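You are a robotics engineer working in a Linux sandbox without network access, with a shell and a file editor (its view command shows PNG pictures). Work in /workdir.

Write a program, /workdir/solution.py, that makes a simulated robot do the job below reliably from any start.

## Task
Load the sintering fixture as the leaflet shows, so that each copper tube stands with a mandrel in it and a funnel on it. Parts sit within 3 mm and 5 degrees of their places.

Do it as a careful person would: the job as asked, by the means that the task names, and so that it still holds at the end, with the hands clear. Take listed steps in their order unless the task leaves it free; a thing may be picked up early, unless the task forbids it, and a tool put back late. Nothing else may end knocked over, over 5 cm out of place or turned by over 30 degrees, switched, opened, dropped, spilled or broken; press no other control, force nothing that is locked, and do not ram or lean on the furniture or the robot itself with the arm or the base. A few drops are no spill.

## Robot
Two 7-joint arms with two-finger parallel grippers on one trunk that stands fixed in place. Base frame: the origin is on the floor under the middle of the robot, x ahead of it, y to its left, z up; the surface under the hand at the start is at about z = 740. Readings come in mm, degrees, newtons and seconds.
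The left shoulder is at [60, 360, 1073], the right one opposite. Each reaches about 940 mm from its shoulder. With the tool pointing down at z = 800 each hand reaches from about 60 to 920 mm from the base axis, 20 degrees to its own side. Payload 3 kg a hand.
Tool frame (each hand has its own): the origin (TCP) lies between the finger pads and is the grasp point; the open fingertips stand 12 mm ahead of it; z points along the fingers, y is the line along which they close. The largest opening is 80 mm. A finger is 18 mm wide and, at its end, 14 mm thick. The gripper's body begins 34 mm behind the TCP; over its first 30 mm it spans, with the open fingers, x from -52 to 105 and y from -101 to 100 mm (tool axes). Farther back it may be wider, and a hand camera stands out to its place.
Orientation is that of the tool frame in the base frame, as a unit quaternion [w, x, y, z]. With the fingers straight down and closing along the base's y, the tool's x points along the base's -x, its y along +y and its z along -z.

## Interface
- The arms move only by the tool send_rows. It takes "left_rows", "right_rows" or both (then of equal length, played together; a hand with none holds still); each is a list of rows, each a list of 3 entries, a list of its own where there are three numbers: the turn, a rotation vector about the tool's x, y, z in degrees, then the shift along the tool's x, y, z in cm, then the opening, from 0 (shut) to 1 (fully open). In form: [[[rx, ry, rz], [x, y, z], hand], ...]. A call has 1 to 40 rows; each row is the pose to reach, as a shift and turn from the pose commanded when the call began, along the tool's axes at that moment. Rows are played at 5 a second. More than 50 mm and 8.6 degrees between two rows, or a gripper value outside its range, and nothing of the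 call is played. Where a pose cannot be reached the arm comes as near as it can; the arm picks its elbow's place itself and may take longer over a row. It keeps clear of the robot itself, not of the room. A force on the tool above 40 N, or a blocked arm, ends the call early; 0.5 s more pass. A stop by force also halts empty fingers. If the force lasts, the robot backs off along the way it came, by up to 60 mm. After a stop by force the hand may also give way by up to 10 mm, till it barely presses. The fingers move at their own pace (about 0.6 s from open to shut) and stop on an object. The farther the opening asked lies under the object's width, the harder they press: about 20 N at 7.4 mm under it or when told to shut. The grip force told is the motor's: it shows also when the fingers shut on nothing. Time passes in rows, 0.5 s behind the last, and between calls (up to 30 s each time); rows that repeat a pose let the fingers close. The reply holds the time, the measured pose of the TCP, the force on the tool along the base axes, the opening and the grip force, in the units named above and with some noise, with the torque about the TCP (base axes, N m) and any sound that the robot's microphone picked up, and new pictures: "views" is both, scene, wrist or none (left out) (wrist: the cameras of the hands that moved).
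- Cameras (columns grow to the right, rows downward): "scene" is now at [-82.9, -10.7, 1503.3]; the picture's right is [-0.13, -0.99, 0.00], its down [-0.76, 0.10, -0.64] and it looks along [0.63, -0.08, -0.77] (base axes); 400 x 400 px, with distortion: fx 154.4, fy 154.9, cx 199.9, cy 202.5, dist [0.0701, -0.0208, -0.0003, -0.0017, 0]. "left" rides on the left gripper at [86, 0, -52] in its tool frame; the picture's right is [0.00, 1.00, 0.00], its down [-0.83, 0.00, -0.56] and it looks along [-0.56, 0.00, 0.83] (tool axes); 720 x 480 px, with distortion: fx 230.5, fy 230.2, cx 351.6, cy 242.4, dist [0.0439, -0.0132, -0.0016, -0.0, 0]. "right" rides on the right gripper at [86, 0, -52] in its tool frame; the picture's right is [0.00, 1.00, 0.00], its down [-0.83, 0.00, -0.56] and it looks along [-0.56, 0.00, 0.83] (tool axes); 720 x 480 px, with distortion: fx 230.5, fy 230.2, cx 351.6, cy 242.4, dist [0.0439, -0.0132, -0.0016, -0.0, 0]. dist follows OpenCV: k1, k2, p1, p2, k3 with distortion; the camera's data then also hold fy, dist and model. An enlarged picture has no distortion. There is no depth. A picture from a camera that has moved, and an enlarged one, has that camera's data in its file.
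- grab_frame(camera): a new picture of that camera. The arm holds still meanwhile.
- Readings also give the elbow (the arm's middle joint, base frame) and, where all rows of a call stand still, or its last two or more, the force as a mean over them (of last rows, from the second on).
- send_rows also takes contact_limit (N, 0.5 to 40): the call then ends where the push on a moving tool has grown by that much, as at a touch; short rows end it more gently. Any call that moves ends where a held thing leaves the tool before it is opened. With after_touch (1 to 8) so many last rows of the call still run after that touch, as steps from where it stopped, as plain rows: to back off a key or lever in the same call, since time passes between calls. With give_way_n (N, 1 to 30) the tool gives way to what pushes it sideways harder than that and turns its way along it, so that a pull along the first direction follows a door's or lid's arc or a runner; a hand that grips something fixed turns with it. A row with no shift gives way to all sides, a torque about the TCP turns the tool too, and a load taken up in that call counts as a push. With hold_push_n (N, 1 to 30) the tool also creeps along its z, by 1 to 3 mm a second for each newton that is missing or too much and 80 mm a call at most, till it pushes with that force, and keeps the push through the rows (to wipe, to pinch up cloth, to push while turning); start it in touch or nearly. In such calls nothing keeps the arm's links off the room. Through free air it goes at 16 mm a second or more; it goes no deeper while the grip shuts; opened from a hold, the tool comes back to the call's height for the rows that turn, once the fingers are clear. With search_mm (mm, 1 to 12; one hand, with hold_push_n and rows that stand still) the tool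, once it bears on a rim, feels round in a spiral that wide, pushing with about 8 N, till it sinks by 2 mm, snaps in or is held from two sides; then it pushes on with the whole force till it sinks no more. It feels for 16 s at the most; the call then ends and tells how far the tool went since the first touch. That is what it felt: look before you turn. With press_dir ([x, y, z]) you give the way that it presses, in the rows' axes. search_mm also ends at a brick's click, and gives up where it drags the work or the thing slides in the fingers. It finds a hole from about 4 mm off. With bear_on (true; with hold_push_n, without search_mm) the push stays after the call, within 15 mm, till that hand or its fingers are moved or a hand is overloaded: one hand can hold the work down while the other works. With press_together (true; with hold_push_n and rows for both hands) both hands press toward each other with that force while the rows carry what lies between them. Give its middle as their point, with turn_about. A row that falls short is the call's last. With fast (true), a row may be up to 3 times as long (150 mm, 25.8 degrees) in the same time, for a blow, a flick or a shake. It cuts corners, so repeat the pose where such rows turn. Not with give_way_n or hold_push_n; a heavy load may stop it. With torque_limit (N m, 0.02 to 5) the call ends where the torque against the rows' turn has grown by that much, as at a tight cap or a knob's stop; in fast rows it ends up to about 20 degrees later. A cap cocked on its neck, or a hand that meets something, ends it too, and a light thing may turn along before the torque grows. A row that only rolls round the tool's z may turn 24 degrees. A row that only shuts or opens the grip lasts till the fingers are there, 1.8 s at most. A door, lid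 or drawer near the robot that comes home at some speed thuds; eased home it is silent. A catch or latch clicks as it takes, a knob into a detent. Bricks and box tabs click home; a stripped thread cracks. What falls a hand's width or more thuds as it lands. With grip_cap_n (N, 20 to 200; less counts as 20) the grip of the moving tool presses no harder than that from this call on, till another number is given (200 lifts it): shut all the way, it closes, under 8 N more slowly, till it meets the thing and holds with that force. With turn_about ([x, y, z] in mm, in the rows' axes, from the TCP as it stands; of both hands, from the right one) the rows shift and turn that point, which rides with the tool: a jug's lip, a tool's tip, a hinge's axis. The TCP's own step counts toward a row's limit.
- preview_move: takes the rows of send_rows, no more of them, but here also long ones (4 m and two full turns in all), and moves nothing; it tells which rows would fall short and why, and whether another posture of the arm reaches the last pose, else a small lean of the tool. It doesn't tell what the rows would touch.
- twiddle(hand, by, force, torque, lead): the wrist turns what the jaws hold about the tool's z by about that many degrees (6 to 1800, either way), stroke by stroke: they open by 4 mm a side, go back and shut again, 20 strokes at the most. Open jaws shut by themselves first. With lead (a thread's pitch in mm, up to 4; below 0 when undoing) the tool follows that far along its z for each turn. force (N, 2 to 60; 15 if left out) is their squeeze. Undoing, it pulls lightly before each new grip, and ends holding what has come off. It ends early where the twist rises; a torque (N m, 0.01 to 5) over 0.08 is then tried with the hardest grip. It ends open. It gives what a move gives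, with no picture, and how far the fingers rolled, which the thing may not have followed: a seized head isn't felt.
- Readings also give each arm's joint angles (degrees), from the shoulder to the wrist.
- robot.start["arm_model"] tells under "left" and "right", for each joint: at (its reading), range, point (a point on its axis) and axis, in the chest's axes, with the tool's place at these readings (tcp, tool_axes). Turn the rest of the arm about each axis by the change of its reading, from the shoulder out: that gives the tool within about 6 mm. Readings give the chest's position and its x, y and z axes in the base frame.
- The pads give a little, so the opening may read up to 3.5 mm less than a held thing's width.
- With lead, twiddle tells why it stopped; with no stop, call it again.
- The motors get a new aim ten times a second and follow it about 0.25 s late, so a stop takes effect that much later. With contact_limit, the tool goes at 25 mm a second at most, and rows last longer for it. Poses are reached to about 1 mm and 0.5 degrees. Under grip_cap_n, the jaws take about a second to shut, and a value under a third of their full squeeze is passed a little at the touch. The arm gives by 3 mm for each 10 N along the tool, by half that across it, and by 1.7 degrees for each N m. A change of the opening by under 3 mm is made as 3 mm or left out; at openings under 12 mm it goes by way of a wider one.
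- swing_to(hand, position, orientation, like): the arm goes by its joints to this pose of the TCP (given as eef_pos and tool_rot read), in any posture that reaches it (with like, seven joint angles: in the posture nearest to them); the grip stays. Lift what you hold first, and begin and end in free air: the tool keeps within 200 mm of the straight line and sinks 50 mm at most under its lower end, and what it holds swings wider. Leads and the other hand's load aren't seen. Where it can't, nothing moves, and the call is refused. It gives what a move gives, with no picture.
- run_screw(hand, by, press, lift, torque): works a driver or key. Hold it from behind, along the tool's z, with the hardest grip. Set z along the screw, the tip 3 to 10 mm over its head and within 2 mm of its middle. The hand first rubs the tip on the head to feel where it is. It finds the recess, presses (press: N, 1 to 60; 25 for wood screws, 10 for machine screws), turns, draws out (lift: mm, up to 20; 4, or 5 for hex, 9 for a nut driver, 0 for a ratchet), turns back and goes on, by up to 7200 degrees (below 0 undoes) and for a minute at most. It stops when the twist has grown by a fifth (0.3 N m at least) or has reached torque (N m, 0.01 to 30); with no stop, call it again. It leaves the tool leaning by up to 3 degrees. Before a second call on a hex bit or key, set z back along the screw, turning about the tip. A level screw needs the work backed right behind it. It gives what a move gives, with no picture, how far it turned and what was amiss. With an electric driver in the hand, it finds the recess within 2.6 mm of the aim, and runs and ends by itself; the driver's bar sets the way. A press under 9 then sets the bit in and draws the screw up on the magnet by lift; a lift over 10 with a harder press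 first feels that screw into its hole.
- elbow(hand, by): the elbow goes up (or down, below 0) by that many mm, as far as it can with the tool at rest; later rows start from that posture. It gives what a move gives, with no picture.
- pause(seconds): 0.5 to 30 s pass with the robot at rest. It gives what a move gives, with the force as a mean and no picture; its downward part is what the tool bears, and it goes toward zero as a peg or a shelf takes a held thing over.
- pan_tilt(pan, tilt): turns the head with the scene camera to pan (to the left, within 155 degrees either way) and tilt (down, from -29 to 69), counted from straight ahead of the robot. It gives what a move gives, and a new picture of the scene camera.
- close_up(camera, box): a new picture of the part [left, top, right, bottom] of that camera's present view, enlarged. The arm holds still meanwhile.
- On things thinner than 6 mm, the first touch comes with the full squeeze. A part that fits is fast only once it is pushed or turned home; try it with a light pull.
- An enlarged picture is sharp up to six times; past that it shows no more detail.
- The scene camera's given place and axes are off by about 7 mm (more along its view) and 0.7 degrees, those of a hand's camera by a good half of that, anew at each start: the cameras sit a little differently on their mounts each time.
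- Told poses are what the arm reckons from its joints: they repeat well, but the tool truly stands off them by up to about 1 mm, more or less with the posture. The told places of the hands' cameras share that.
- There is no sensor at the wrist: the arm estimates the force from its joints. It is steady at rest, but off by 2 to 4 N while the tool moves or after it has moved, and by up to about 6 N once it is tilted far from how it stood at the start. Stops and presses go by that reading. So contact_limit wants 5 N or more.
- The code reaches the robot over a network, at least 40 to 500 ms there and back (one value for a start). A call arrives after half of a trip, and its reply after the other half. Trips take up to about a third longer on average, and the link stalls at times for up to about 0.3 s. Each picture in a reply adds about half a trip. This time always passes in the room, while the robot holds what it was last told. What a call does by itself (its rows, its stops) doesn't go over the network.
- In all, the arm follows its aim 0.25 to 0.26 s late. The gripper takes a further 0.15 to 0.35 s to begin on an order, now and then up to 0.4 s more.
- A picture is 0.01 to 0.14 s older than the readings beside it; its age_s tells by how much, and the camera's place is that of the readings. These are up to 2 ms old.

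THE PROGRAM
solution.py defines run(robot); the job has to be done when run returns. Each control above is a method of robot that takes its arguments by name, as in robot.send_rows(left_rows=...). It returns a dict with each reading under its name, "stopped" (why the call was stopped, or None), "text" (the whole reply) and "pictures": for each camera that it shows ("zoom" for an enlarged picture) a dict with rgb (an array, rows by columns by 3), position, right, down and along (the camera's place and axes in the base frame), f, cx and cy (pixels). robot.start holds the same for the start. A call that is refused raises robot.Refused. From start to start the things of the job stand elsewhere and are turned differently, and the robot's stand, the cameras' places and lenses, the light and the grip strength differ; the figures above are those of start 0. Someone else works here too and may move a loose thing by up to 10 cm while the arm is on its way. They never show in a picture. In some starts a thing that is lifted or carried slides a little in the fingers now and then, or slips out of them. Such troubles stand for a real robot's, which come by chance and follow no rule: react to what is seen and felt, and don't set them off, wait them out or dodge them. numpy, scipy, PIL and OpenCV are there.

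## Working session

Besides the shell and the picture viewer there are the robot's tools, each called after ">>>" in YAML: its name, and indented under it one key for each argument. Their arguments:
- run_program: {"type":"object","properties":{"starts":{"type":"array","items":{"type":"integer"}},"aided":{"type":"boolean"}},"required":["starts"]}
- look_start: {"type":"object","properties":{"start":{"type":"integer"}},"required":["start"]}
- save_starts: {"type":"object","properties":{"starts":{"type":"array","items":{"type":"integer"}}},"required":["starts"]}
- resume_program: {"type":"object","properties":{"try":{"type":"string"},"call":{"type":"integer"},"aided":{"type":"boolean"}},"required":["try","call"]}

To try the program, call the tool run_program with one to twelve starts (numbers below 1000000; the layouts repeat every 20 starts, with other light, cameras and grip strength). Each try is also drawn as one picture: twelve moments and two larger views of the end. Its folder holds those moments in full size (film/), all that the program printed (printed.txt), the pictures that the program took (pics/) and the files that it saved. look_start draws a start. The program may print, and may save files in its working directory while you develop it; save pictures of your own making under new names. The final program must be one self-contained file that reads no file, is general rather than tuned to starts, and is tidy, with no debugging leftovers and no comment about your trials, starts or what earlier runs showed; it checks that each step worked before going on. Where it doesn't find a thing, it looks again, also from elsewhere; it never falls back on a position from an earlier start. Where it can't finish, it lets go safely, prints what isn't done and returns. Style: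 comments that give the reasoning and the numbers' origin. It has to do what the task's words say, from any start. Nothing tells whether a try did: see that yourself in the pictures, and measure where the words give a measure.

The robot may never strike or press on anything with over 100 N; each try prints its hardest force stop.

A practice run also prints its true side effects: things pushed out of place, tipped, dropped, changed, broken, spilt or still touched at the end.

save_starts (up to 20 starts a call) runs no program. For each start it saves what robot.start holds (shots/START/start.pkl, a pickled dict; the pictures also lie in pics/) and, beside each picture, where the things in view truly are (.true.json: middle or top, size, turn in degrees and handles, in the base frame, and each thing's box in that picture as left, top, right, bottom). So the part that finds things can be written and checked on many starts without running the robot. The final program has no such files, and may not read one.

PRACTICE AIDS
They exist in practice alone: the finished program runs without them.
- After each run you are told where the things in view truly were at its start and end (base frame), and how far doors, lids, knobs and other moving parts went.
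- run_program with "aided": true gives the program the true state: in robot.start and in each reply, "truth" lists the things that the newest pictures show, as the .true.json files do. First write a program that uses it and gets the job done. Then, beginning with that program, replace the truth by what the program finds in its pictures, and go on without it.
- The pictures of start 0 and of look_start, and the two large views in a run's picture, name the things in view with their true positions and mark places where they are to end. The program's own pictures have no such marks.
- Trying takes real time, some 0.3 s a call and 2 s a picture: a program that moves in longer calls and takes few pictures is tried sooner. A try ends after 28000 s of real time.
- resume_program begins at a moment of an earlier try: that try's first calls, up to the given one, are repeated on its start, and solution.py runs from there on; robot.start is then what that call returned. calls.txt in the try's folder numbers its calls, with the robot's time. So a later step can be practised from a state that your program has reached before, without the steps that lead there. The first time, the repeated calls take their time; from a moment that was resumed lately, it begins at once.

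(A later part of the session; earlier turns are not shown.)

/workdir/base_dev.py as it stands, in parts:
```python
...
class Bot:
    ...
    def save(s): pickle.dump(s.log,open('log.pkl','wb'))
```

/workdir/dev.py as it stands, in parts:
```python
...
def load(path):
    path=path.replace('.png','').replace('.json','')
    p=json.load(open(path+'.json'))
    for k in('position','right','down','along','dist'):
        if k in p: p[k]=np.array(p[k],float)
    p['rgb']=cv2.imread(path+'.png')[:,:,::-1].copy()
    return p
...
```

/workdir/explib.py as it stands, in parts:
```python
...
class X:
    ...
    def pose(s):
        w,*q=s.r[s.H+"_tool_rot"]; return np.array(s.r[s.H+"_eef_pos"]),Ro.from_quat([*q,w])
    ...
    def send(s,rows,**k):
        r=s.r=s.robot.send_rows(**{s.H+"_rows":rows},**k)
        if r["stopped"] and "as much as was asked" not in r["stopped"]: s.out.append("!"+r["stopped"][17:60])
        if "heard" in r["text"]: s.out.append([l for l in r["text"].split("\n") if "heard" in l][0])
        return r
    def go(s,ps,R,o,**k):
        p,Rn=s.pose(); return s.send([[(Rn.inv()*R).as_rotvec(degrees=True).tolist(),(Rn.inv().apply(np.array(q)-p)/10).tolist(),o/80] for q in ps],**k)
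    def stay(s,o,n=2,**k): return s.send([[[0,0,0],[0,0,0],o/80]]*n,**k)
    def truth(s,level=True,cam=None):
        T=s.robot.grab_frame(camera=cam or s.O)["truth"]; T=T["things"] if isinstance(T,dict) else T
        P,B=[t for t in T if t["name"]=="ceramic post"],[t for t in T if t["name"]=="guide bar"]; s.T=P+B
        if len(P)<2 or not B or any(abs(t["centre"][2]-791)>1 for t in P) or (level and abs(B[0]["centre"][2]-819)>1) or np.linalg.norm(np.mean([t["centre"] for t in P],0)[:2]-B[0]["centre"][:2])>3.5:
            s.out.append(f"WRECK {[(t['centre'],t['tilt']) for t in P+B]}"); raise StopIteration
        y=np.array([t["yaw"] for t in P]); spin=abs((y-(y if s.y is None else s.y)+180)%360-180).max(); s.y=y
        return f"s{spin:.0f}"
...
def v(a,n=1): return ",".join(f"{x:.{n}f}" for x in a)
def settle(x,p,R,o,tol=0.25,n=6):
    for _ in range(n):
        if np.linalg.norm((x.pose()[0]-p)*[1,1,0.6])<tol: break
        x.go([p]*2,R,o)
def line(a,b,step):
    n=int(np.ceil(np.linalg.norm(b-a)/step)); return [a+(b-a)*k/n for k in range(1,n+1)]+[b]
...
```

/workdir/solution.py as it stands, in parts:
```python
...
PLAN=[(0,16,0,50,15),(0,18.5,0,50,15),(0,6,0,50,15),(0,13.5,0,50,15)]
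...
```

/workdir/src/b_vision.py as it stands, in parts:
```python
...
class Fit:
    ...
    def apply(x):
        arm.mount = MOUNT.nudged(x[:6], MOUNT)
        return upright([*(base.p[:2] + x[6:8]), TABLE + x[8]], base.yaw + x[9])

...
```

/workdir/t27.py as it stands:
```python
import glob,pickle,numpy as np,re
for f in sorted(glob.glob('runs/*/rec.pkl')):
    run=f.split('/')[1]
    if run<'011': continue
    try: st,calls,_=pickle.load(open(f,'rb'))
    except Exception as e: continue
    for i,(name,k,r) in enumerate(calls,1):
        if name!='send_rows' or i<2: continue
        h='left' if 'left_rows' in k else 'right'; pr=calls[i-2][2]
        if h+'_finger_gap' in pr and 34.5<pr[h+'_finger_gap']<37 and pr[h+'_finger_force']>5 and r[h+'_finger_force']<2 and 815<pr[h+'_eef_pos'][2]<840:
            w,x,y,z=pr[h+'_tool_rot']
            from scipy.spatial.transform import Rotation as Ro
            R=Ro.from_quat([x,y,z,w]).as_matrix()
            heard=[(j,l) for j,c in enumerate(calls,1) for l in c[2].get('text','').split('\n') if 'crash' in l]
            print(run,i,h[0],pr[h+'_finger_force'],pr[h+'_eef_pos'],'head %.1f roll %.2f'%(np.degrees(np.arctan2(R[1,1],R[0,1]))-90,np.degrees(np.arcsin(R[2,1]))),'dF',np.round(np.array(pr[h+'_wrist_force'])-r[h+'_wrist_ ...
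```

>>> resume_program:
  try: "048_start66"
  call: 100
  aided: true

```text
start 66: the program ran to its end; ended at 180 s after 3 calls; force stops 0; side effects: sin bar is still touched; picture: runs/076_start66/film.png
truly, at the start (base frame, mm): ceramic post middle [463.0, 169.0, 792.0], turned -86.0 degrees; ceramic post middle [466.0, 125.0, 792.0], turned -86.0 degrees; guide bar middle [498.0, -24.0, 746.0], turned 36.0 degrees; swaged tube middle [728.0, 242.0, 801.0], turned -86.0 degrees; swaged tube middle [731.0, 198.0, 801.0], turned -86.0 degrees; swaged tube middle [734.0, 155.0, 801.0], turned -86.0 degrees; steel mandrel middle [703.0, -318.0, 813.0], turned -64.0 degrees; steel mandrel middle [722.0, -357.0, 813.0], turned -64.0 degrees; steel mandrel middle [742.0, -397.0, 813.0], turned -64.0 degrees; powder funnel middle [738.0, 40.0, 765.0], turned 111.0 degrees; powder funnel middle [507.0, -149.0, 765.0], turned -18.0 degrees; powder funnel middle [627.0, -315.0, 765.0], turned -177.0 degrees; tube stand middle [731.0, 198.0, 755.0], turned -86.0 degrees; post stand middle [465.0, 147.0, 755.0], turned -86.0 degrees; mandrel stand middle [722.0, -357.0, 755.0], turned -64.0 degrees
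truly, at the end (base frame, mm): ceramic post middle [660.0, -146.0, 791.0], turned -144.0 degrees; ceramic post middle [661.0, 46.0, 791.0], turned -114.0 degrees; guide bar middle [655.0, -53.0, 828.0], turned 93.0 degrees; swaged tube middle [728.0, 242.0, 801.0], turned -86.0 degrees; swaged tube middle [731.0, 198.0, 801.0], turned -86.0 degrees; swaged tube middle [734.0, 155.0, 801.0], turned -86.0 degrees; steel mandrel middle [703.0, -318.0, 813.0], turned -64.0 degrees; steel mandrel middle [722.0, -357.0, 813.0], turned -64.0 degrees; powder funnel middle [738.0, 40.0, 765.0], turned 111.0 degrees; powder funnel middle [507.0, -149.0, 765.0], turned -18.0 degrees; powder funnel middle [627.0, -315.0, 765.0], turned -177.0 degrees; tube stand middle [731.0, 198.0, 755.0], turned -86.0 degrees; sintering leaflet middle [925.0, 52.0, 873.0], turned -77.0 degrees; post stand middle [464.0, 147.0, 755.0], turned -86.0 degrees; mandrel stand middle [722.0, -357.0, 755.0], turned -64.0 degrees
cond first cycles 0 WRECK [([660.0, -146.0, 791.0], 2), ([661.0, 46.0, 791.0], 2), ([655.0, -53.0, 828.0], 7)] 2s gap 49.8
```

```bash
cd /workdir && for r in runs/0[4-7]*_start66; do echo "$r: $(tail -1 $r/printed.txt | cut -c1-230)"; sed -n '102,104p' $r/calls.txt | tr '\n' ';'; echo; done
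```

```text
runs/048_start66: Not finished: something was heard to break. Not put in: 3 x tube, 3 x mandrel, 3 x funnel.
102 183.0 s send_rows;103 184.7 s send_rows;104 188.0 s swing_to;
runs/049_start66: -0.1,0.5,0.3 WRECK [([660.0, -146.0, 791.0], 2), ([661.0, 46.0, 791.0], 2), ([655.0, -53.0, 828.0], 7)]
102 179.0 s send_rows;103 180.4 s send_rows;104 180.6 s grab_frame;
runs/050_start66: F-3.1,-1.6,7.8 0.2,0.0,0.1 s0 heard: crash 0.2,-1.5,1.7 WRECK [([12500.0, 8499.0, -59978.0], 2), ([660.0, 43.0, 791.0], 3), ([668.0, -52.0, 804.0], 10)]
102 179.0 s send_rows;103 179.2 s grab_frame;104 181.4 s send_rows;
runs/051_start66: up F0.7,-0.7,-1.3 gap 35.7 s0 [([660.0, -145.0, 791.0], -116.0, 0), ([660.0, 45.0, 791.0], -85.0, 0), ([661.0, -50.0, 849.0], 90.0, 0)] F1.5,-1.2,0.8 0.0,0.1,0.1 s0 heard: crash 0.8,-1.9,0.3 WRECK [([12500.0, 8500.0, -59978.0], 1)
102 179.6 s send_rows;103 179.8 s grab_frame;104 183.8 s send_rows;
runs/052_start66: 545.6,0.2,755.8[([660.0, -145.0, 791.0], -116.0, 0), ([660.0, 45.0, 791.0], -85.0, 0), ([545.0, -1.0, 746.0], 90.0, 0)] REL [([660.0, -145.0, 791.0], -116.0, 0), ([660.0, 45.0, 791.0], -85.0, 0), ([545.0, -1.0, 746.0], 90.0, 0)] g
102 182.2 s send_rows;103 184.2 s send_rows;104 184.5 s grab_frame;
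runs/053_start66: gap 35.7 0.0,0.0,0.0 F-0.2,0.1,1.3 0.1,-0.2,0.1 s0 -0.3,-0.5,2.0 s0 | 0.4,0.1,0.3 s0 !(right hand): the force on the tool passed  | 0.3,-0.3,20.6 WRECK [([660.0, -145.0, 791.0], 0), ([660.0, 45.0, 791.0], 0), ([661.0, -44.0, 837.0
102 182.2 s send_rows;103 184.2 s send_rows;104 185.8 s send_rows;
runs/054_start66: air F0.0,0.1,0.6 T0.18,-0.05,-0.02 35.7 35.3 , 0), ([544.0, -1.0, 761.0], 90.0, 0)] REL , 0), ([544.0, -1.0, 746.0], 87.0, 0)] F-0.7,0.1,1.4 T0.28,0.05,-0.10 air F-0.1,-1.1,-0.5 T0.06,0.10,-0.28 35.8 35.4 0, 0), ([544.0, 0.0, 762.
102 181.0 s send_rows;103 182.6 s send_rows;104 184.6 s send_rows;
runs/055_start66: F0.4,-1.6,-0.5 0.0,-0.1,0.1 s0 0.4,-1.7,-0.1 s0
102 182.2 s send_rows;103 184.2 s send_rows;104 186.6 s send_rows;
runs/056_start66: F-0.7,0.0,-0.3 0.1,-0.1,0.0 T0.17,0.05,-0.07 s0t000 F-1.5,0.5,0.4 0.1,-0.2,0.0 T0.06,-0.12,-0.07 s0t000 F-1.4,0.5,0.5 0.1,-0.2,0.0 T0.05,-0.11,-0.07 s0t000 F-1.4,0.2,0.4 0.1,-0.2,0.0 T0.07,-0.11,-0.08 s0t000 -1.1,0.4,0.9 s0
102 185.8 s send_rows;103 186.0 s grab_frame;104 194.6 s send_rows;
runs/057_start66: t=179.8 F1.0,0.2,-0.5 t=181.3 F1.0,0.5,1.3[([660.0, -145.0, 791.0], -116.0, 0), ([660.0, 45.0, 791.0], -85.0, 0), ([544.0, -1.0, 746.0], 90.0, 0)] [([660.0, -145.0, 791.0], -116.0, 0), ([660.0, 45.0, 791.0], -85.0, 0), ([544.0, -1
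102 181.3 s send_rows;103 181.6 s grab_frame;104 184.1 s send_rows;
runs/058_start66: s1 |0.4,0.6,0.4 s1 |0.6,0.3,0.5 s0 |1.5,0.5,-0.5 s1 |0.7,0.5,-0.3 s0 |0.8,-0.1,0.0 s0 |1.1,0.1,-0.1 s0 |0.2,0.1,-0.1 s0 |0.1,0.5,-0.2 s0 |0.2,0.6,-0.2 s0 |0.9,-0.1,0.1 s0 |-0.1,0.2,-0.3 s0 |0.6,0.4,0.1 s0 |-0.3,0.5,-0.1 s1 |0.9,0.
102 185.8 s send_rows;103 186.0 s grab_frame;104 194.6 s send_rows;
runs/059_start66: V 1 cycles 6 !(right hand): the force on the tool passed  heard: crash, crash WRECK [([12499.0, 8500.0, -59978.0], 2), ([12498.0, 7500.0, -59978.0], 4), ([649.0, -50.0, 821.0], 12)]
102 178.6 s send_rows;103 180.2 s send_rows;104 181.3 s send_rows;
runs/060_start66: D (0, -1.2) cycles 1 t000(0.3,-0.3,0.1)  WRECK [([659.0, -145.0, 791.0], 2), ([672.0, 48.0, 808.0], 13), ([663.0, -51.0, 829.0], 8)] 0.3,-0.3,0.1
102 178.8 s send_rows;103 180.8 s send_rows;104 181.1 s grab_frame;
runs/061_start66: s0
102 180.6 s pause;103 182.3 s pause;104 184.1 s pause;
runs/062_start66: ['!(right hand): the force on the tool passed ', 'heard: crash, crash, thud', 'WRECK [([12501.0, 8500.0, -59978.0], 2), ([12500.0, 7500.0, -59978.0], 1), ([660.0, -93.0, 774.0], 180)]']
102 179.5 s pause;103 180.8 s pause;104 182.1 s pause;
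runs/063_start66: V 2 cycles 38 1:s105 !(right hand): the force on the tool passed  heard: crash WRECK [([12501.0, 8499.0, -59978.0], 4), ([763.0, -1.0, 755.0], 74), ([726.0, -60.0, 746.0], 180)]
102 178.6 s send_rows;103 179.8 s send_rows;104 181.4 s send_rows;
runs/064_start66: 109 
102 181.8 s send_rows;103 183.3 s send_rows;104 183.6 s grab_frame;
runs/065_start66: cycles 19 35.7:36.0/1.1 0:s39 35.4:35.8/34.9 36.0:36.1/1.5 35.0:35.8/21.3 35.7:36.0/0.9 35.4:35.8/35.4 36.0:36.0/0.6 35.0:35.8/21.5 !(right hand): the force on the tool passed  . WRECK [([653.0, -147.0, 777.0], 90), ([660.0, 43.0,
102 179.3 s send_rows;103 180.9 s send_rows;104 181.1 s grab_frame;
runs/066_start66: nudge 79 21.5/34.3 21.2/34.5 21.6/34.7
102 179.1 s send_rows;103 180.8 s send_rows;104 182.5 s send_rows;
runs/067_start66: 41 8:[-7.  1.  0.  0.] 9:[ 6. -1.  0.  0.] 25:[6. 1. 0. 0.] 26:[-7.  0.  0.  0.] 40:[-6.  0.  0. -1.] 41:[6. 2. 0. 1.]
102 180.9 s send_rows;103 182.5 s send_rows;104 182.8 s grab_frame;
runs/068_start66: ! (right hand): the force on the tool passed
102 181.5 s send_rows;103 181.8 s grab_frame;104 183.4 s send_rows;
runs/069_start66: 219 !(right hand): the force on the tool passed 
102 180.9 s send_rows;103 182.5 s send_rows;104 182.8 s grab_frame;
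runs/070_start66: 1300 3.0 7.0
102 181.5 s send_rows;103 183.3 s send_rows;104 187.2 s send_rows;
runs/071_start66: cycles 1 !(right hand): the force on the tool passed  heard: crash WRECK [([12500.0, 8502.0, -59978.0], 4), ([660.0, 45.0, 791.0], 0), ([713.0, -4.0, 758.0], 90)]
102 182.2 s send_rows;103 184.2 s send_rows;104 185.8 s send_rows;
runs/072_start66: cycles 0 first 0.0,0.0,0.0 0.00,-0.22,-0.98 WRECK [([660.0, -146.0, 791.0], 2), ([661.0, 46.0, 791.0], 2), ([655.0, -53.0, 828.0], 7)]
102 179.0 s send_rows;103 179.3 s grab_frame;
runs/073_start66: cycles 25 24 0.4,23.9,-0.1 -0.00,-0.21,-0.98 22:s6 heard: crash WRECK [([661.0, -146.0, 792.0], 3), ([12500.0, 7500.0, -59978.0], 1), ([654.0, -54.0, 834.0], 10)]
102 182.2 s send_rows;103 184.2 s send_rows;104 185.8 s send_rows;
runs/074_start66: cycles 19 0 -0.4,-0.1,-3.9 -0.01,-0.00,-1.00 !(right hand): the force on the tool passed  heard: crash WRECK [([660.0, -143.0, 791.0], 3), ([12501.0, 7497.0, -59978.0], 8), ([660.0, -48.0, 803.0], 10)]
102 182.2 s send_rows;103 184.2 s send_rows;104 185.8 s send_rows;
runs/075_start66: cond 0 cycles 10 gap 35.7 f -2.2,0.8,1.1 heard: crash WRECK [([12502.0, 8501.0, -59978.0], 4), ([660.0, 43.0, 791.0], 3), ([660.0, -52.0, 803.0], 10)] 16s
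102 178.6 s send_rows;103 179.6 s send_rows;104 195.3 s send_rows;
runs/076_start66: cond first cycles 0 WRECK [([660.0, -146.0, 791.0], 2), ([661.0, 46.0, 791.0], 2), ([655.0, -53.0, 828.0], 7)] 2s gap 49.8
102 179.0 s send_rows;103 179.2 s grab_frame;
```

```bash
cd /workdir && for r in 067 068 069 070; do echo "== $r"; sed -n '/^def run/,$p' runs/${r}_start66/solution.py; cat runs/${r}_start66/printed.txt | cut -c1-900; tail -1 runs/${r}_start66/calls.txt; ls runs/${r}_start66; done
```

```text
== 067
def run(robot):
    x=X(robot); p0,R0=x.pose(); rng=np.random.default_rng(1)
    up=p0+30*Z; t=np.array([545,0,p0[2]-73]); tu=np.array([545,0,up[2]])
    x.go([p0+10*Z,up]+line(up,tu,45)+line(tu,t+8*Z,35),R0,0); last=np.array([544,-1,746,90.])
    for k in range(100):
        h=rng.uniform(0.5,3); x.go([t+h*Z-[0,np.clip(last[1],-1,1),0]]*2,R0,0)
        x.stay(50); b=bar(x)
        if abs(b-last).max()>2: x.out.append(f"{k}:{b-last}")
        last=b
        if len(x.out)>5: break
        x.go([t]*2,R0,50); x.stay(0)
    print(k," ".join(x.out))
41 8:[-7.  1.  0.  0.] 9:[ 6. -1.  0.  0.] 25:[6. 1. 0. 0.] 26:[-7.  0.  0.  0.] 40:[-6.  0.  0. -1.] 41:[6. 2. 0. 1.]
309 433.7 s grab_frame
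calls.txt
film
film.png
pics
printed.txt
solution.py
== 068
def run(robot):
    x=X(robot); p0,R0=x.pose(); rng=np.random.default_rng(SEED)
    up=p0+30*Z; t=np.array([545,5,p0[2]-73]); tu=np.array([545,5,up[2]])
    x.go([p0+10*Z,up]+line(up,tu,45)+line(tu,t+1*Z,35),R0,0); x.stay(50); b=bar(x)
    down=Ro.from_quat([0.70711,-0.70711,0,0]); sign=np.sign((down.inv()*R0).as_rotvec()[1])
    res={c:[0,[]] for c in C}
    try:
      for rep in range(REPS):
        for c in C:
            pitch,off,z,ease=c; R=down*Ro.from_rotvec([0,-sign*pitch,0],degrees=True)
            p,Rn=x.pose(); g=np.array([545,b[1]+off,z]); n=int((Rn.inv()*R).magnitude()*57.3/8)+1
            x.send([[((Rn.inv()*R).as_rotvec(degrees=True)*k/n).tolist(),(Rn.inv().apply(g+3*Z-p)/10*k/n).tolist(),60/80] for k in range(1,n+1)])
            for k in range(PER):
                g=np.array([545,b[1]+off,z]); x.go([g]*2,R,50); x.stay(0)
                h=rng.uniform(0.5,3); x.go([g+h*Z-[0,np.clip(b[1]-5,-2,2),0]]*2,R,0)
                if ease: x.stay(ease)
                x.stay(50); b=bar(x); res[c][0]+=1
                if abs(b[0]-544.5)>2.6 or abs(b[3]-90)>2.5: res[c][1].append(f"{b[0]-544.5:.0f}/{b[3]-90:.0f}")
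                if abs(b[0]-544.5)>9 or abs(b[3]-90)>12 or abs(b[1]-5)>25: raise StopIteration
    except StopIteration: print("lost",b)
    for c in C: print(c,res[c][0],len(res[c][1])," ".join(res[c][1][:10]))
    print(" ".join(x.out)[-200:])
(-12, 0, 755.8, 0) 80 0 
(0, 0, 754.8, 0) 80 0 
(0, 24, 754.8, 0) 80 0 
(0, 0, 753.3, 0) 80 0 
(0, 0, 759, 0) 80 0 
(-12, 24, 755.8, 0) 80 0 
! (right hand): the force on the tool passed
2527 3203.2 s grab_frame
calls.txt
film
film.png
pics
printed.txt
solution.py
== 069
def run(robot):
    x=X(robot); p0,R0=x.pose(); rng=np.random.default_rng(3)
    up=p0+30*Z; t=np.array([545,0,p0[2]-73]); tu=np.array([545,0,up[2]])
    x.go([p0+10*Z,up]+line(up,tu,45)+line(tu,t+8*Z,35),R0,0); b=np.array([544,-1,746,90.]); rows=[]; pg=t
    for k in range(220):
        h=rng.uniform(0.5,3); x.go([t+h*Z-[0,np.clip(b[1],-1,1),0]]*2,R0,0); p,R=x.pose(); g=x.gap; sq=x.r[x.H+"_finger_force"]
        x.stay(50); before=b; b=bar(x); ev=abs(b[0]-544.5)>2.6 or abs(b[3]-90)>2.5
        rows.append([k,ev,x.r["clock"],*(p-t),*(pg-t),*(R0.inv()*R).as_rotvec(degrees=True),g,sq,*before,*b])
        if ev: print(k,x.r["clock"],"rel",v(p-t),"grip",v(pg-t),g,sq,before,b)
        if abs(b[0]-544.5)>9 or abs(b[3]-90)>12: break
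        x.go([t]*2,R0,50); x.stay(0); pg=x.pose()[0]
    np.save("rows.npy",np.array(rows,float)); print(k," ".join(x.out))
3 200.5 rel 0.2,1.4,1.0 grip -0.5,0.3,0.5 35.8 34.8 [545.  -2. 746.  90.] [550.  -1. 746.  90.]
89 731.9 rel 0.1,0.1,0.7 grip 0.0,0.1,-0.3 35.8 34.6 [545.   0. 746.  91.] [540.   0. 746.  90.]
183 1309.0 rel 0.4,-0.2,2.2 grip -0.5,0.6,-0.5 35.8 34.7 [545.   0. 746.  90.] [538.  -2. 746.  90.]
200 1414.4 rel 0.7,0.9,2.4 grip -0.3,-0.3,-0.5 35.7 35.0 [544.  -1. 746.  90.] [551.   1. 746.  91.]
207 1458.2 rel -0.3,0.7,1.2 grip -0.4,-0.1,-0.5 35.8 34.9 [544.  -1. 746.  90.] [551.   0. 746.  90.]
219 1531.8 rel 0.1,-0.1,1.0 grip 0.2,0.9,-0.6 35.8 35.0 [544.   0. 746.  89.] [549.  -1. 746.  90.]
219 !(right hand): the force on the tool passed 
1201 1535.2 s send_rows
calls.txt
film
film.png
pics
printed.txt
rows.npy
solution.py
== 070
def run(robot):
    x=X(robot); p0,R0=x.pose(); rng=np.random.default_rng(SEED); rows=[]
    up=p0+30*Z; t=np.array([545,5,p0[2]-73]); tu=np.array([545,5,up[2]])
    x.go([p0+10*Z,up]+line(up,tu,45)+line(tu,t+1*Z,35),R0,0); b=bar(x.stay(50,views="wrist"))
    down=Ro.from_quat([0.70711,-0.70711,0,0]); sign=np.sign((down.inv()*R0).as_rotvec()[1])
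    try:
      for rep in range(REPS):
        for pitch,(z0,z1),(o0,o1) in C:
            R=down*Ro.from_rotvec([0,-sign*pitch,0],degrees=True)
            p,Rn=x.pose(); g=np.array([545,b[1],762.]); n=int((Rn.inv()*R).magnitude()*57.3/8)+2
            x.send([[((Rn.inv()*R).as_rotvec(degrees=True)*k/n).tolist(),(Rn.inv().apply(g-p)/10*k/n).tolist(),60/80] for k in range(1,n+1)])
            for k in range(PER):
                off,z,h=rng.uniform(o0,o1),rng.uniform(z0,z1),rng.uniform(0.5,2.5)
                g=np.array([545,b[1]+off,z]); u=g+h*Z-[0,np.clip(b[1]-5,-2,2),0]; p,Rn=x.pose()
                row=lambda q,o:[(Rn.inv()*R).as_rotvec(degrees=True).tolist(),(Rn.inv().apply(q-p)/10).tolist(),o/80]
                r=x.send([row(g+Z,50),row(g,50),row(g,50),row(g,0),row(g,0),row(u,0),row(u,0),row(u,0),row(u,50),row(u,50)],views="wrist")
                if r["stopped"]: r=x.stay(50,views="wrist"); stop=1
                else: stop=0
                e=x.pose()[0]-u; b=bar(r); ev=abs(b[0]-544.5-e[0])>3 or abs(b[3]-90)>3
                rows.append([pitch,off+e[1],z+e[2],h,ev,stop,b[0]-544.5,b[3]-90])
                if abs(b[0]-544.5)>10 or abs(b[3]-90)>14 or abs(b[1]-5)>25: raise StopIteration
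            np.save("rows.npy",np.array(rows,float))
    except StopIteration: print("lost",b)
    rows=np.array(rows,float); np.save("rows.npy",rows); print(len(rows),rows[:,4].sum(),rows[:,5].sum())
1300 3.0 7.0
1435 5056.3 s send_rows
calls.txt
film
film.png
pics
printed.txt
rows.npy
solution.py
```

```bash
cd /workdir && grep -n "^C\s*=\|REPS\s*=" runs/070_start66/solution.py | head; python -c "
import numpy as np
np.set_printoptions(suppress=True,precision=1,linewidth=150)
r=np.load('runs/070_start66/rows.npy')
print(r[(r[:,4]>0)|(r[:,5]>0)])
for p in np.unique(r[:,0]):
    s=r[r[:,0]==p]; print(p,len(s),np.histogram(s[:,2],np.arange(752,760.1,0.5))[0], s[:,1].min(), s[:,1].max())
r=np.load('runs/069_start66/rows.npy')
print(np.histogram(r[:,8],np.arange(-1.2,1.3,0.2)))
print(r[np.r_[False,r[1:,1]>0]][:,6:12]); 
"; python t27.py 2>/dev/null | tail -75 | cut -c1-150
```

```text
1:SEED=4;REPS=13;PER=50;C=[(-12,(754.2,757),(-6,34)),(0,(752.8,757),(-6,34))]
[[-12.    0.1 754.9   2.4   1.    0.   -5.5   0. ]
 [-12.    1.4 754.8   1.7   1.    0.    3.5   0. ]
 [-12.   31.3 754.3   1.2   0.    1.    0.5   0. ]
 [-12.   13.9 753.8   1.5   0.    1.   -0.5   0. ]
 [  0.   23.6 752.4   1.5   0.    1.   -0.5   0. ]
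 [  0.   26.3 751.8   2.2   0.    1.   -0.5   0. ]
 [-12.    0.7 754.6   0.9   1.    0.    7.5   0. ]
 [-12.   14.2 753.5   1.9   0.    1.   -0.5   0. ]
 [-12.   18.3 754.    1.4   0.    1.   -0.5   0. ]
 [-12.   28.1 754.3   1.2   0.    1.   -0.5   0. ]]
-12.0 650 [  0   0   2  14  60 118  93 114 109 104  33   3   0   0   0   0] -5.8 34.1
0.0 650 [10 40 70 78 80 67 78 75 69 61 18  3  0  0  0  0] -6.3 34.4
(array([ 0,  0, 14, 11, 29, 41, 44, 42, 14, 21,  4,  0]), array([-1.2, -1. , -0.8, -0.6, -0.4, -0.2, -0. ,  0.2,  0.4,  0.6,  0.8,  1. ,  1.2]))
[[-0.5  0.3  0.5 -0.2 -0.2 -0. ]
 [ 0.   0.1 -0.3  0.   0.   0. ]
 [-0.5  0.6 -0.5 -0.1  0.1 -0. ]
 [-0.3 -0.3 -0.5  0.1  0.  -0.5]
 [-0.4 -0.1 -0.5  0.   0.  -0.2]
 [ 0.2  0.9 -0.6  0.   0.2 -0.1]]
011_start0 85 r 20.1 [611.2, -49.8, 826.4] head -269.6 roll -0.24 dF [-0. -0. -0.] []
011_start1 85 l 28.7 [710.4, 48.7, 831.3] head -90.2 roll -0.08 dF [-2.  1.  4.] []
011_start12 85 r 27.2 [711.2, 0.3, 826.7] head 89.7 roll 0.24 dF [-1.  1.  1.] []
011_start15 86 r 31.4 [760.7, -49.2, 828.1] head -269.6 roll 0.04 dF [-1. -1.  3.] []
011_start2 83 r 36.2 [661.3, -115.8, 825.8] head -269.4 roll -0.08 dF [-1. -0.  0.] []
011_start5 97 r 38.8 [709.9, -99.9, 825.4] head -269.6 roll -0.24 dF [ 0.  0. -1.] []
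011_start7 84 l 34.6 [710.1, 49.8, 825.9] head -89.8 roll -0.08 dF [ 0. -0. -1.] []
011_start8 84 l 30.0 [610.4, -101.3, 825.9] head -90.3 roll 0.32 dF [-1.  0.  1.] []
011_start9 101 l 33.9 [710.3, -31.1, 827.3] head -90.2 roll 0.27 dF [ 0. -1.  3.] []
012_start0 94 r 20.2 [610.8, -50.3, 826.2] head -269.8 roll 0.00 dF [-0.  0. -0.] []
012_start12 105 r 26.7 [710.8, 0.1, 825.5] head 89.7 roll -0.16 dF [-0. -0. -0.] []
012_start15 94 r 31.0 [761.6, -49.0, 827.4] head -269.8 roll -0.02 dF [-0. -0. -1.] []
012_start2 92 r 35.9 [661.0, -115.9, 825.6] head 90.0 roll 0.16 dF [-1. -0. -0.] []
012_start3 94 r 39.0 [660.8, -67.5, 829.2] head -269.7 roll -0.09 dF [-1. -0.  1.] []
012_start9 111 r 33.8 [710.3, -49.6, 825.5] head -269.8 roll 0.00 dF [-0. -0. -0.] []
013_start17 98 r 33.8 [711.0, 1.8, 830.1] head 89.7 roll 0.23 dF [-1.  0. -0.] []
013_start19 96 l 40.2 [710.8, -0.3, 828.4] head -90.3 roll 0.00 dF [ 0. -0. -1.] []
013_start4 98 l 25.8 [660.1, -18.1, 830.8] head -89.8 roll 0.09 dF [-0.  0. -0.] []
013_start6 97 r 26.9 [660.1, -50.1, 828.7] head 89.8 roll 0.08 dF [-0.  0.  0.] []
015_start12 106 l 27.2 [710.7, -1.2, 831.2] head -90.6 roll 0.10 dF [-1. -1. -0.] []
015_start13 117 r 21.6 [711.1, -50.2, 828.3] head 89.8 roll 0.16 dF [-0. -0. -0.] []
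015_start15 100 r 31.0 [760.8, -50.7, 830.7] head 89.8 roll 0.17 dF [-0. -0.  0.] []
015_start19 110 r 39.2 [710.3, -0.5, 828.5] head -90.2 roll -0.08 dF [-0. -0. -0.] []
015_start9 121 r 33.5 [710.6, -51.0, 829.9] head -269.8 roll 0.16 dF [-0.  1. -2.] []
018_start21 125 l 30.0 [710.6, 49.4, 826.1] head -90.8 roll -0.16 dF [-0. -1. -0.] []
018_start25 101 r 26.6 [710.9, -100.0, 827.0] head 89.7 roll 0.05 dF [-0. -0. -1.] []
018_start27 110 l 43.8 [708.9, 49.7, 825.6] head -90.2 roll -0.00 dF [-0. -0. -1.] []
018_start28 106 l 27.7 [610.3, -100.1, 825.3] head -90.0 roll -0.08 dF [-0. -0. -0.] []
018_start30 106 l 26.3 [560.8, 49.5, 825.7] head -90.2 roll 0.00 dF [0. 0. 1.] []
020_start34 135 l 36.9 [611.0, -50.3, 827.0] head -89.8 roll 0.02 dF [-1. -1. -0.] []
020_start38 130 r 38.9 [710.4, -48.3, 825.1] head 90.0 roll 0.08 dF [-1.  0. -0.] []
034_start11 127 r 21.6 [660.5, 0.6, 825.8] head -269.8 roll -0.16 dF [-0.  0. -0.] []
034_start14 108 l 27.2 [610.5, -51.3, 829.2] head -90.2 roll 0.14 dF [ 0.  1. -1.] []
034_start16 129 r 20.0 [660.8, 50.2, 826.0] head -270.0 roll 0.08 dF [-0.  0. -1.] []
034_start18 111 r 22.5 [710.5, -48.9, 826.4] head -269.7 roll 0.16 dF [-0. -0.  0.] []
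034_start54 114 l 45.5 [610.6, -51.5, 828.1] head -90.2 roll 0.06 dF [-0.  1.  0.] []
035_start40 120 r 25.2 [610.5, -48.9, 827.5] head 89.7 roll -0.03 dF [ 1.  2. -2.] []
035_start41 135 l 40.1 [709.9, 49.7, 825.2] head -90.2 roll 0.24 dF [-1.  1.  2.] []
035_start42 130 r 35.5 [660.2, -131.6, 827.9] head -269.7 roll -0.03 dF [-0.  0.  0.] [(150, 'heard: crash')]
035_start43 129 r 33.0 [661.2, -49.3, 827.3] head -269.9 roll 0.07 dF [-0.  0. -1.] []
035_start45 120 r 33.0 [710.4, -100.8, 826.8] head -269.6 roll -0.12 dF [-1.  0.  0.] []
043_start44 106 l 33.4 [660.7, -17.7, 827.1] head -89.9 roll 0.01 dF [ 0. -0.  1.] []
043_start46 101 r 27.0 [660.8, -50.0, 826.9] head 89.9 roll -0.01 dF [-0.  0. -0.] []
043_start47 106 l 33.8 [710.7, 49.4, 825.8] head -90.2 roll -0.08 dF [-1.  0. -1.] []
043_start61 118 l 36.4 [710.9, 48.0, 829.3] head -90.0 roll -0.08 dF [-0. -0. -0.] []
044_start48 106 l 35.6 [611.2, -100.3, 826.9] head -90.6 roll 0.08 dF [-0.  0. -1.] []
044_start67 123 l 26.4 [710.2, 49.2, 825.9] head -90.4 roll 0.08 dF [0. 0. 0.] []
044_start81 118 l 26.5 [710.7, 49.4, 824.8] head -90.2 roll 0.08 dF [-0.  0. -0.] []
045_start49 139 r 42.1 [710.7, -50.1, 825.8] head -269.8 roll 0.08 dF [ 0. -0.  2.] []
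045_start50 106 l 32.5 [560.6, 47.6, 831.5] head -90.0 roll -0.08 dF [-0. -0.  0.] []
046_start121 118 l 36.6 [710.0, 48.6, 826.4] head -90.2 roll 0.00 dF [ 0. -0. -1.] []
046_start52 108 l 25.0 [710.7, -0.4, 826.3] head -90.2 roll 0.16 dF [-0.  0. -1.] []
046_start53 121 r 39.0 [710.7, -50.0, 829.2] head -269.8 roll 0.00 dF [ 0.  0. -1.] []
046_start55 113 r 36.4 [760.6, -48.8, 825.0] head 89.8 roll 0.16 dF [-1.  0.  0.] []
047_start56 129 r 25.2 [660.4, 49.8, 830.4] head -269.8 roll -0.08 dF [-1. -0.  0.] []
047_start57 111 r 41.1 [710.1, -1.5, 824.2] head 89.8 roll 0.00 dF [-0. -1.  0.] []
047_start58 120 r 26.1 [710.0, -50.3, 825.1] head -269.8 roll 0.08 dF [-0.  0.  0.] []
047_start59 106 l 41.9 [710.1, -1.1, 825.7] head -90.3 roll 0.08 dF [-0. -0.  0.] []
047_start60 102 r 31.9 [610.4, -50.0, 827.6] head -269.8 roll 0.02 dF [0. 0. 1.] []
047_start62 101 r 26.6 [661.3, -132.5, 827.9] head 89.6 roll 0.09 dF [-1.  0. -0.] []
048_start63 101 r 27.5 [660.8, -82.0, 825.8] head 89.8 roll 0.08 dF [-0.  0. -1.] []
048_start64 115 l 27.2 [660.3, -19.2, 828.2] head -90.3 roll 0.14 dF [-1.  0.  1.] []
048_start65 101 r 43.1 [711.1, -100.0, 826.9] head 90.0 roll 0.16 dF [-0.  0. -0.] []
048_start66 101 r 35.2 [661.0, -49.0, 829.1] head -269.8 roll 0.10 dF [-1.  0. -2.] [(101, 'heard: crash')]
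048_start68 106 l 25.0 [609.3, -100.7, 824.8] head -90.3 roll 0.00 dF [ 0.  0. -0.] []
048_start69 139 r 24.8 [710.0, -50.6, 826.0] head -269.8 roll -0.24 dF [-1. -0.  0.] []
```

```bash
cd /workdir && cat > exp36.py <<'EOF'
def run(robot):
    x=X(robot); p0,R0=x.pose(); k=-1; rng=np.random.default_rng(SEED); rows=[]; name="first"
    z=R0.apply(Z); y=R0.apply([0,1,0]); now=np.degrees(np.arctan2(np.cross(-Z,z)@y,-z[2]))
    at=lambda pitch: Ro.from_rotvec(y*(np.sign(now)*pitch-now),degrees=True)*R0
    def turn_to(p,R):
        for _ in range(8):
            q,Rn=x.pose(); d=(R*Rn.inv()).as_rotvec(degrees=True); a=np.linalg.norm(d)
            x.go([q+(p-q)*min(1,7/max(a,1e-3))]*2,Ro.from_rotvec(d*min(1,7/max(a,1e-3)),degrees=True)*Rn,56)
            if a<7: break
    try:
        x.truth()
        pitch,(h0,h1),_,_=PLAN[0]; R=at(pitch)
        up=p0+35*Z; t=np.array([545,0,p0[2]-73.]); tu=np.array([545,0,up[2]])
        x.go(line(p0,up,8)+line(up,tu,20)+line(tu,t+8*Z,20),R0,0)
        x.go(line(t+8*Z,t-6*Z,2.5),R0,0,contact_limit=7); t1=x.pose()[0]; x.stay(56)
        d=((h0+h1)/2-15.4)*Z
        turn_to(t1+5*Z,R); x.go([t1+d]*2,R,56); settle(x,t1+d,R,56); x.stay(0)
        x.go(line(t1+d,tu+d,15)+line(tu+d,up+d,20),R,0); settle(x,up+d,R,0)
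        x.go(line(up+d,p0+d-6*Z,2.5),R,0,contact_limit=7)
        x.truth(); x.stay(50); x.truth()
        for name,(pitch,(h0,h1),(o0,o1),n) in enumerate(PLAN):
            R=at(pitch); turn_to(p0+[-0.5,(o0+o1)/2,(h0+h1)/2-15.4],R)
            for k in range(n):
                g=p0+[-0.5,rng.uniform(o0,o1),rng.uniform(h0,h1)-15.4]; p,Rn=x.pose()
                row=lambda q,o:[(Rn.inv()*R).as_rotvec(degrees=True).tolist(),(Rn.inv().apply(q-p)/10).tolist(),o/80]
                x.send([row((p+g)/2,50),row(g,50),row(g,50),row(g,0),row(g,0),row(g,50)]); e=x.pose()[0]-p0+15.4*Z
                rows.append([pitch,*e,0]); s=x.truth(); rows[-1][-1]=int(s[1:])
                if int(s[1:])>4: x.out.append(f"{name}/{k}:{s}@{v(e)}")
            x.out.append(f"[{name} ok]")
    except StopIteration: x.out.append(f"at {v(x.pose()[0]-p0+15.4*Z)} gap {x.gap}")
    np.save("rows.npy",np.array(rows))
    print("cond",name,"cycles",k+1," ".join(x.out)[-700:])
EOF
(cat explib.py; echo "SEED=1; PLAN=[(0,(14.8,16.2),(-3,3),150),(0,(14.8,16.2),(-34,34),150),(0,(13,14.5),(-3,3),150)]"; cat exp36.py) > solution.py
```

```text
(no output)
```

>>> resume_program:
  try: "048_start66"
  call: 100
  aided: true

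```text
start 66: the program ran to its end; ended at 232 s after 34 calls; force stops 1, the hardest at 40 N; side effects: sin bar is still touched; picture: runs/077_start66/film.png
truly, at the start (base frame, mm): ceramic post middle [463.0, 169.0, 792.0], turned -86.0 degrees; ceramic post middle [466.0, 125.0, 792.0], turned -86.0 degrees; guide bar middle [498.0, -24.0, 746.0], turned 36.0 degrees; swaged tube middle [728.0, 242.0, 801.0], turned -86.0 degrees; swaged tube middle [731.0, 198.0, 801.0], turned -86.0 degrees; swaged tube middle [734.0, 155.0, 801.0], turned -86.0 degrees; steel mandrel middle [703.0, -318.0, 813.0], turned -64.0 degrees; steel mandrel middle [722.0, -357.0, 813.0], turned -64.0 degrees; steel mandrel middle [742.0, -397.0, 813.0], turned -64.0 degrees; powder funnel middle [738.0, 40.0, 765.0], turned 111.0 degrees; powder funnel middle [507.0, -149.0, 765.0], turned -18.0 degrees; powder funnel middle [627.0, -315.0, 765.0], turned -177.0 degrees; tube stand middle [731.0, 198.0, 755.0], turned -86.0 degrees; post stand middle [465.0, 147.0, 755.0], turned -86.0 degrees; mandrel stand middle [722.0, -357.0, 755.0], turned -64.0 degrees
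truly, at the end (base frame, mm): ceramic post middle [662.0, -146.0, 791.0], turned -124.0 degrees; ceramic post middle [660.0, 45.0, 791.0], turned -56.0 degrees; guide bar middle [659.0, -50.0, 847.0], turned 82.0 degrees; swaged tube middle [728.0, 242.0, 801.0], turned -86.0 degrees; swaged tube middle [731.0, 198.0, 801.0], turned -86.0 degrees; swaged tube middle [734.0, 155.0, 801.0], turned -86.0 degrees; steel mandrel middle [703.0, -318.0, 813.0], turned -64.0 degrees; steel mandrel middle [722.0, -357.0, 813.0], turned -64.0 degrees; steel mandrel middle [742.0, -397.0, 813.0], turned -64.0 degrees; powder funnel middle [738.0, 40.0, 765.0], turned 111.0 degrees; powder funnel middle [507.0, -149.0, 765.0], turned -18.0 degrees; powder funnel middle [627.0, -315.0, 765.0], turned -177.0 degrees; tube stand middle [731.0, 198.0, 755.0], turned -86.0 degrees; sintering leaflet middle [925.0, 52.0, 873.0], turned -77.0 degrees; post stand middle [464.0, 147.0, 755.0], turned -86.0 degrees; mandrel stand middle [722.0, -357.0, 755.0], turned -64.0 degrees
cond 0 cycles 7 !(right hand): the force on the tool passed  WRECK [([662.0, -146.0, 791.0], 4), ([660.0, 45.0, 791.0], 0), ([659.0, -50.0, 847.0], 26)] at -1.6,-0.9,15.6 gap 14.1
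```

```bash
cd /workdir && for r in runs/02[1-9]* runs/03[0-3]*; do echo "$r: $(tail -2 $r/printed.txt | tr '\n' ' ' | cut -c1-260)"; done; sed -n 112,122p runs/073_start66/calls.txt | tr '\n' ';'; echo; sed -n 112,122p runs/071_start66/calls.txt| tr '\n' ';'; echo; cat slides.py | head -30
```

```text
runs/021_start34: 
runs/022_start34: 
runs/023_start34: stops so far: 1, the hardest at 40 N stopped in row 1 (left hand): the force on the tool passed its limit at 40 N (the readings are from after the stop); the commanded pose is now the measured one 
runs/024_start34: 38 [611.0, -50.5, 826.7] [2.0, 2.5, -0.2] [-0.18, 0.26, 0.12] 38.1 0.1 None 50 [611.2, -50.3, 826.7] [2.1, 2.6, -0.4] [-0.19, 0.27, 0.12] 50.1 0.0 None 
runs/025_start34: [610.9, -50.3, 829.0] [0.8, 1.9, -1.0] 49.8  [([610.0, 45.0, 791.0], 146.0, 0), ([610.0, -145.0, 791.0], -169.0, 0), ([610.0, -50.0, 819.0], 90.0, 0)] 
runs/026_start34: 1:0 1:WRECK [ 0.3 -0.4  0. ] -0.3 [[610.0, 43.0, 791.0], [12452.0, 7498.0, -59978.0], [610.0, -52.0, 807.0]] 
runs/027_start21: [-70. -40.] 0:1 0:1 0:0 0:0 0:0 0:1 0:0 0:0 0:1 0:0 0:WRECK [ 0.2 -0.6  0. ] -0.2 [[12551.0, 8601.0, -59978.0], [710.0, 143.0, 791.0], [710.0, 48.0, 803.0]] 
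runs/028_start38: [ -18. -169.] 0:0 0:0 0:0 0:0 0:1 0:0 0:1 0:0 0:0 0:1 0:1 0:1 0:0 0:0 0:0 0:0 0:0 0:0 0:0 0:1 
runs/029_start34: 1/157 miss WRECK held [([610.0, 45.0, 791.0], 0), ([12452.0, 7498.0, -59978.0], 2), ([611.0, -58.0, 828.0], 5)] 
runs/030_start34: twisted 14[ 146. -155.] 1/1 WRECK open [([610.0, 43.0, 791.0], 3), ([12451.0, 7497.0, -59978.0], 1), ([608.0, -52.0, 804.0], 10)] 
runs/031_start34:     raise Refused(got["refused"]) Refused: row 1 steps farther than a row can; nothing moved 
runs/032_start34: p0 p0 p0 p0 p0 p0 p0 p0 p0 p0 g0 g0 g0 g0 g0 g0 g0 WRECK grip [([611.0, 46.0, 792.0], 3), ([12451.0, 7497.0, -59978.0], 1), ([598.0, -46.0, 836.0], 10)] 
runs/033_start34: (0.5,0.0) !open WRECK open [([612.0, 45.0, 791.0], 3), ([608.0, -145.0, 791.0], 3), ([610.0, -50.0, 821.0], 4)] 
112 194.6 s send_rows;113 195.8 s send_rows;114 197.9 s send_rows;115 202.0 s send_rows;116 203.2 s send_rows;117 204.4 s send_rows;118 205.6 s send_rows;119 206.7 s send_rows;120 207.9 s send_rows;121 209.1 s send_rows;122 213.4 s send_rows;
112 195.7 s send_rows;113 199.9 s send_rows;114 201.1 s send_rows;115 202.2 s send_rows;116 203.4 s send_rows;117 204.6 s send_rows;118 208.8 s send_rows;119 210.3 s send_rows;120 210.7 s grab_frame;
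import glob,re,numpy as np,collections
N=collections.Counter()
for f in sorted(glob.glob('runs/*/log.txt')):
    run=f.split('/')[1]; L=open(f).read().split('\n')
    if run<'010' or run[:3] in('013','015'): continue
    ev=[]; inj=False; n=0
    for k,l in enumerate(L):
        w=l[10:].split()
        if not w: continue
        if w[0]=='pick': kind=w[1]; inj=False
        if w[0]=='grip': N[kind]+=1; n+=1
        if w[0]=='inject': inj=True
        if 'SLID' in l and not inj:
            v=[np.array(m.split(),float) for m in re.findall(r'\[([-\d. ]+)\]',l)]
            d=max(v[:2],key=lambda a:abs(a[2]))
            if abs(d[2])>2.5: ev.append(f'{kind}:{-d[2]:.0f}')
        if w[0]=='SLIPPED' and 'DROP' not in L[k-1]: ev.append(kind+':OUT')
    if ev: print(run,n,' '.join(ev))
print(N)
```

```bash
cd /workdir && for r in 059 063 065; do echo == $r; tail -13 runs/${r}_start66/calls.txt | awk '{printf "%s:%.1f ", substr($4,1,4), $2-p; p=$2}'; echo; done; echo; sed -n '/^def run/,$p' runs/065_start66/solution.py; cat runs/065_start66/printed.txt;  sed -n '/^def run/,$p' runs/064_start66/solution.py; cat runs/064_start66/printed.txt; sed -n '/^def run/,$p' runs/066_start66/solution.py
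```

```text
== 059
send:220.0 send:1.2 send:1.6 send:1.2 grab:0.2 send:1.3 send:1.4 send:1.4 send:2.2 send:1.2 send:1.5 send:1.2 grab:0.3 
== 063
send:681.9 send:1.2 grab:0.3 send:1.2 send:2.1 send:1.4 send:2.0 send:1.7 send:1.2 send:1.2 send:2.1 send:1.2 grab:0.3 
== 065
send:344.6 send:1.4 send:2.0 send:1.4 send:1.5 grab:0.3 send:1.3 send:1.6 send:1.3 send:2.2 send:1.5 send:1.2 grab:0.2 

def run(robot):
    x=X(robot); p0,R0=x.pose(); k=-1
    try:
        x.truth()
        for k in range(N):
            x.stay(O[k%len(O)],3)
            if k<8: x.out.append(f"{O[k%len(O)]}:{x.gap}/{x.r[x.H+'_finger_force']}")
            x.out.append("."); n=len(x.out)
            x.stay(50); s=x.truth()
            if len(x.out)==n: x.out.pop()
            if int(s[1:])>2: x.out.append(f"{k}:{s}")
            x.go([p0]*2,R0,50); x.stay(0)
            x.go([p0+4*Z,p0+8*Z-[0,0.5,0],p0+8*Z-[0,0.5,0]],R0,0)
            x.go(line(p0+8*Z-[0,0.5,0],p0-6*Z-[0,0.5,0],2.5),R0,0,contact_limit=7)
    except StopIteration: pass
    print("cycles",k+1," ".join(x.out)[-600:])
cycles 19 35.7:36.0/1.1 0:s39 35.4:35.8/34.9 36.0:36.1/1.5 35.0:35.8/21.3 35.7:36.0/0.9 35.4:35.8/35.4 36.0:36.0/0.6 35.0:35.8/21.5 !(right hand): the force on the tool passed  . WRECK [([653.0, -147.0, 777.0], 90), ([660.0, 43.0, 791.0], 3), ([662.0, -53.0, 806.0], 9)]
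def run(robot):
    x=X(robot); p0,R0=x.pose()
    up=p0+30*Z; t=np.array([545,0,p0[2]-73]); tu=np.array([545,0,up[2]])
    x.go([p0+10*Z,up]+line(up,tu,45)+line(tu,t+8*Z,35),R0,0); last=None
    for k in range(110):
        x.go(line(t+8*Z,t-6*Z,2.5),R0,0,contact_limit=7)
        x.stay(50); b=bar(x)
        if last is not None and abs(b-last).max()>2: x.out.append(f"{k}:{b-last}")
        last=b
        if len(x.out)>5: break
        x.go([t]*2,R0,50); x.stay(0); x.go([t+4*Z,t+8*Z],R0,0)
    print(k," ".join(x.out))
109 
def run(robot):
    x=X(robot); p0,R0=x.pose(); k=-1; stage="alt"
    def chk():
        s=x.truth()
        if int(s[1:])>2: x.out.append(f"{stage}{k}:{s}")
    try:
        x.truth()
        for k in range(80):
            x.stay(35.0); a=x.r[x.H+'_finger_force']; x.stay(0)
            if k<3: x.out.append(f"{a}/{x.r[x.H+'_finger_force']}")
            if k%4==3: chk(); x.go([p0+3*Z]*2,R0,0); x.go(line(p0+3*Z,p0-6*Z,2.5),R0,0,contact_limit=7)
        stage="rel"; x.stay(40); chk(); stage="nudge"
        for k in range(80):
            x.go([p0+[3.5,0,0]]*2+[p0+[-4.5,0,0]]*2+[p0]*2,R0,40)
            if k%2: chk()
    except StopIteration: pass
    print(stage,k," ".join(x.out)[-600:])
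```

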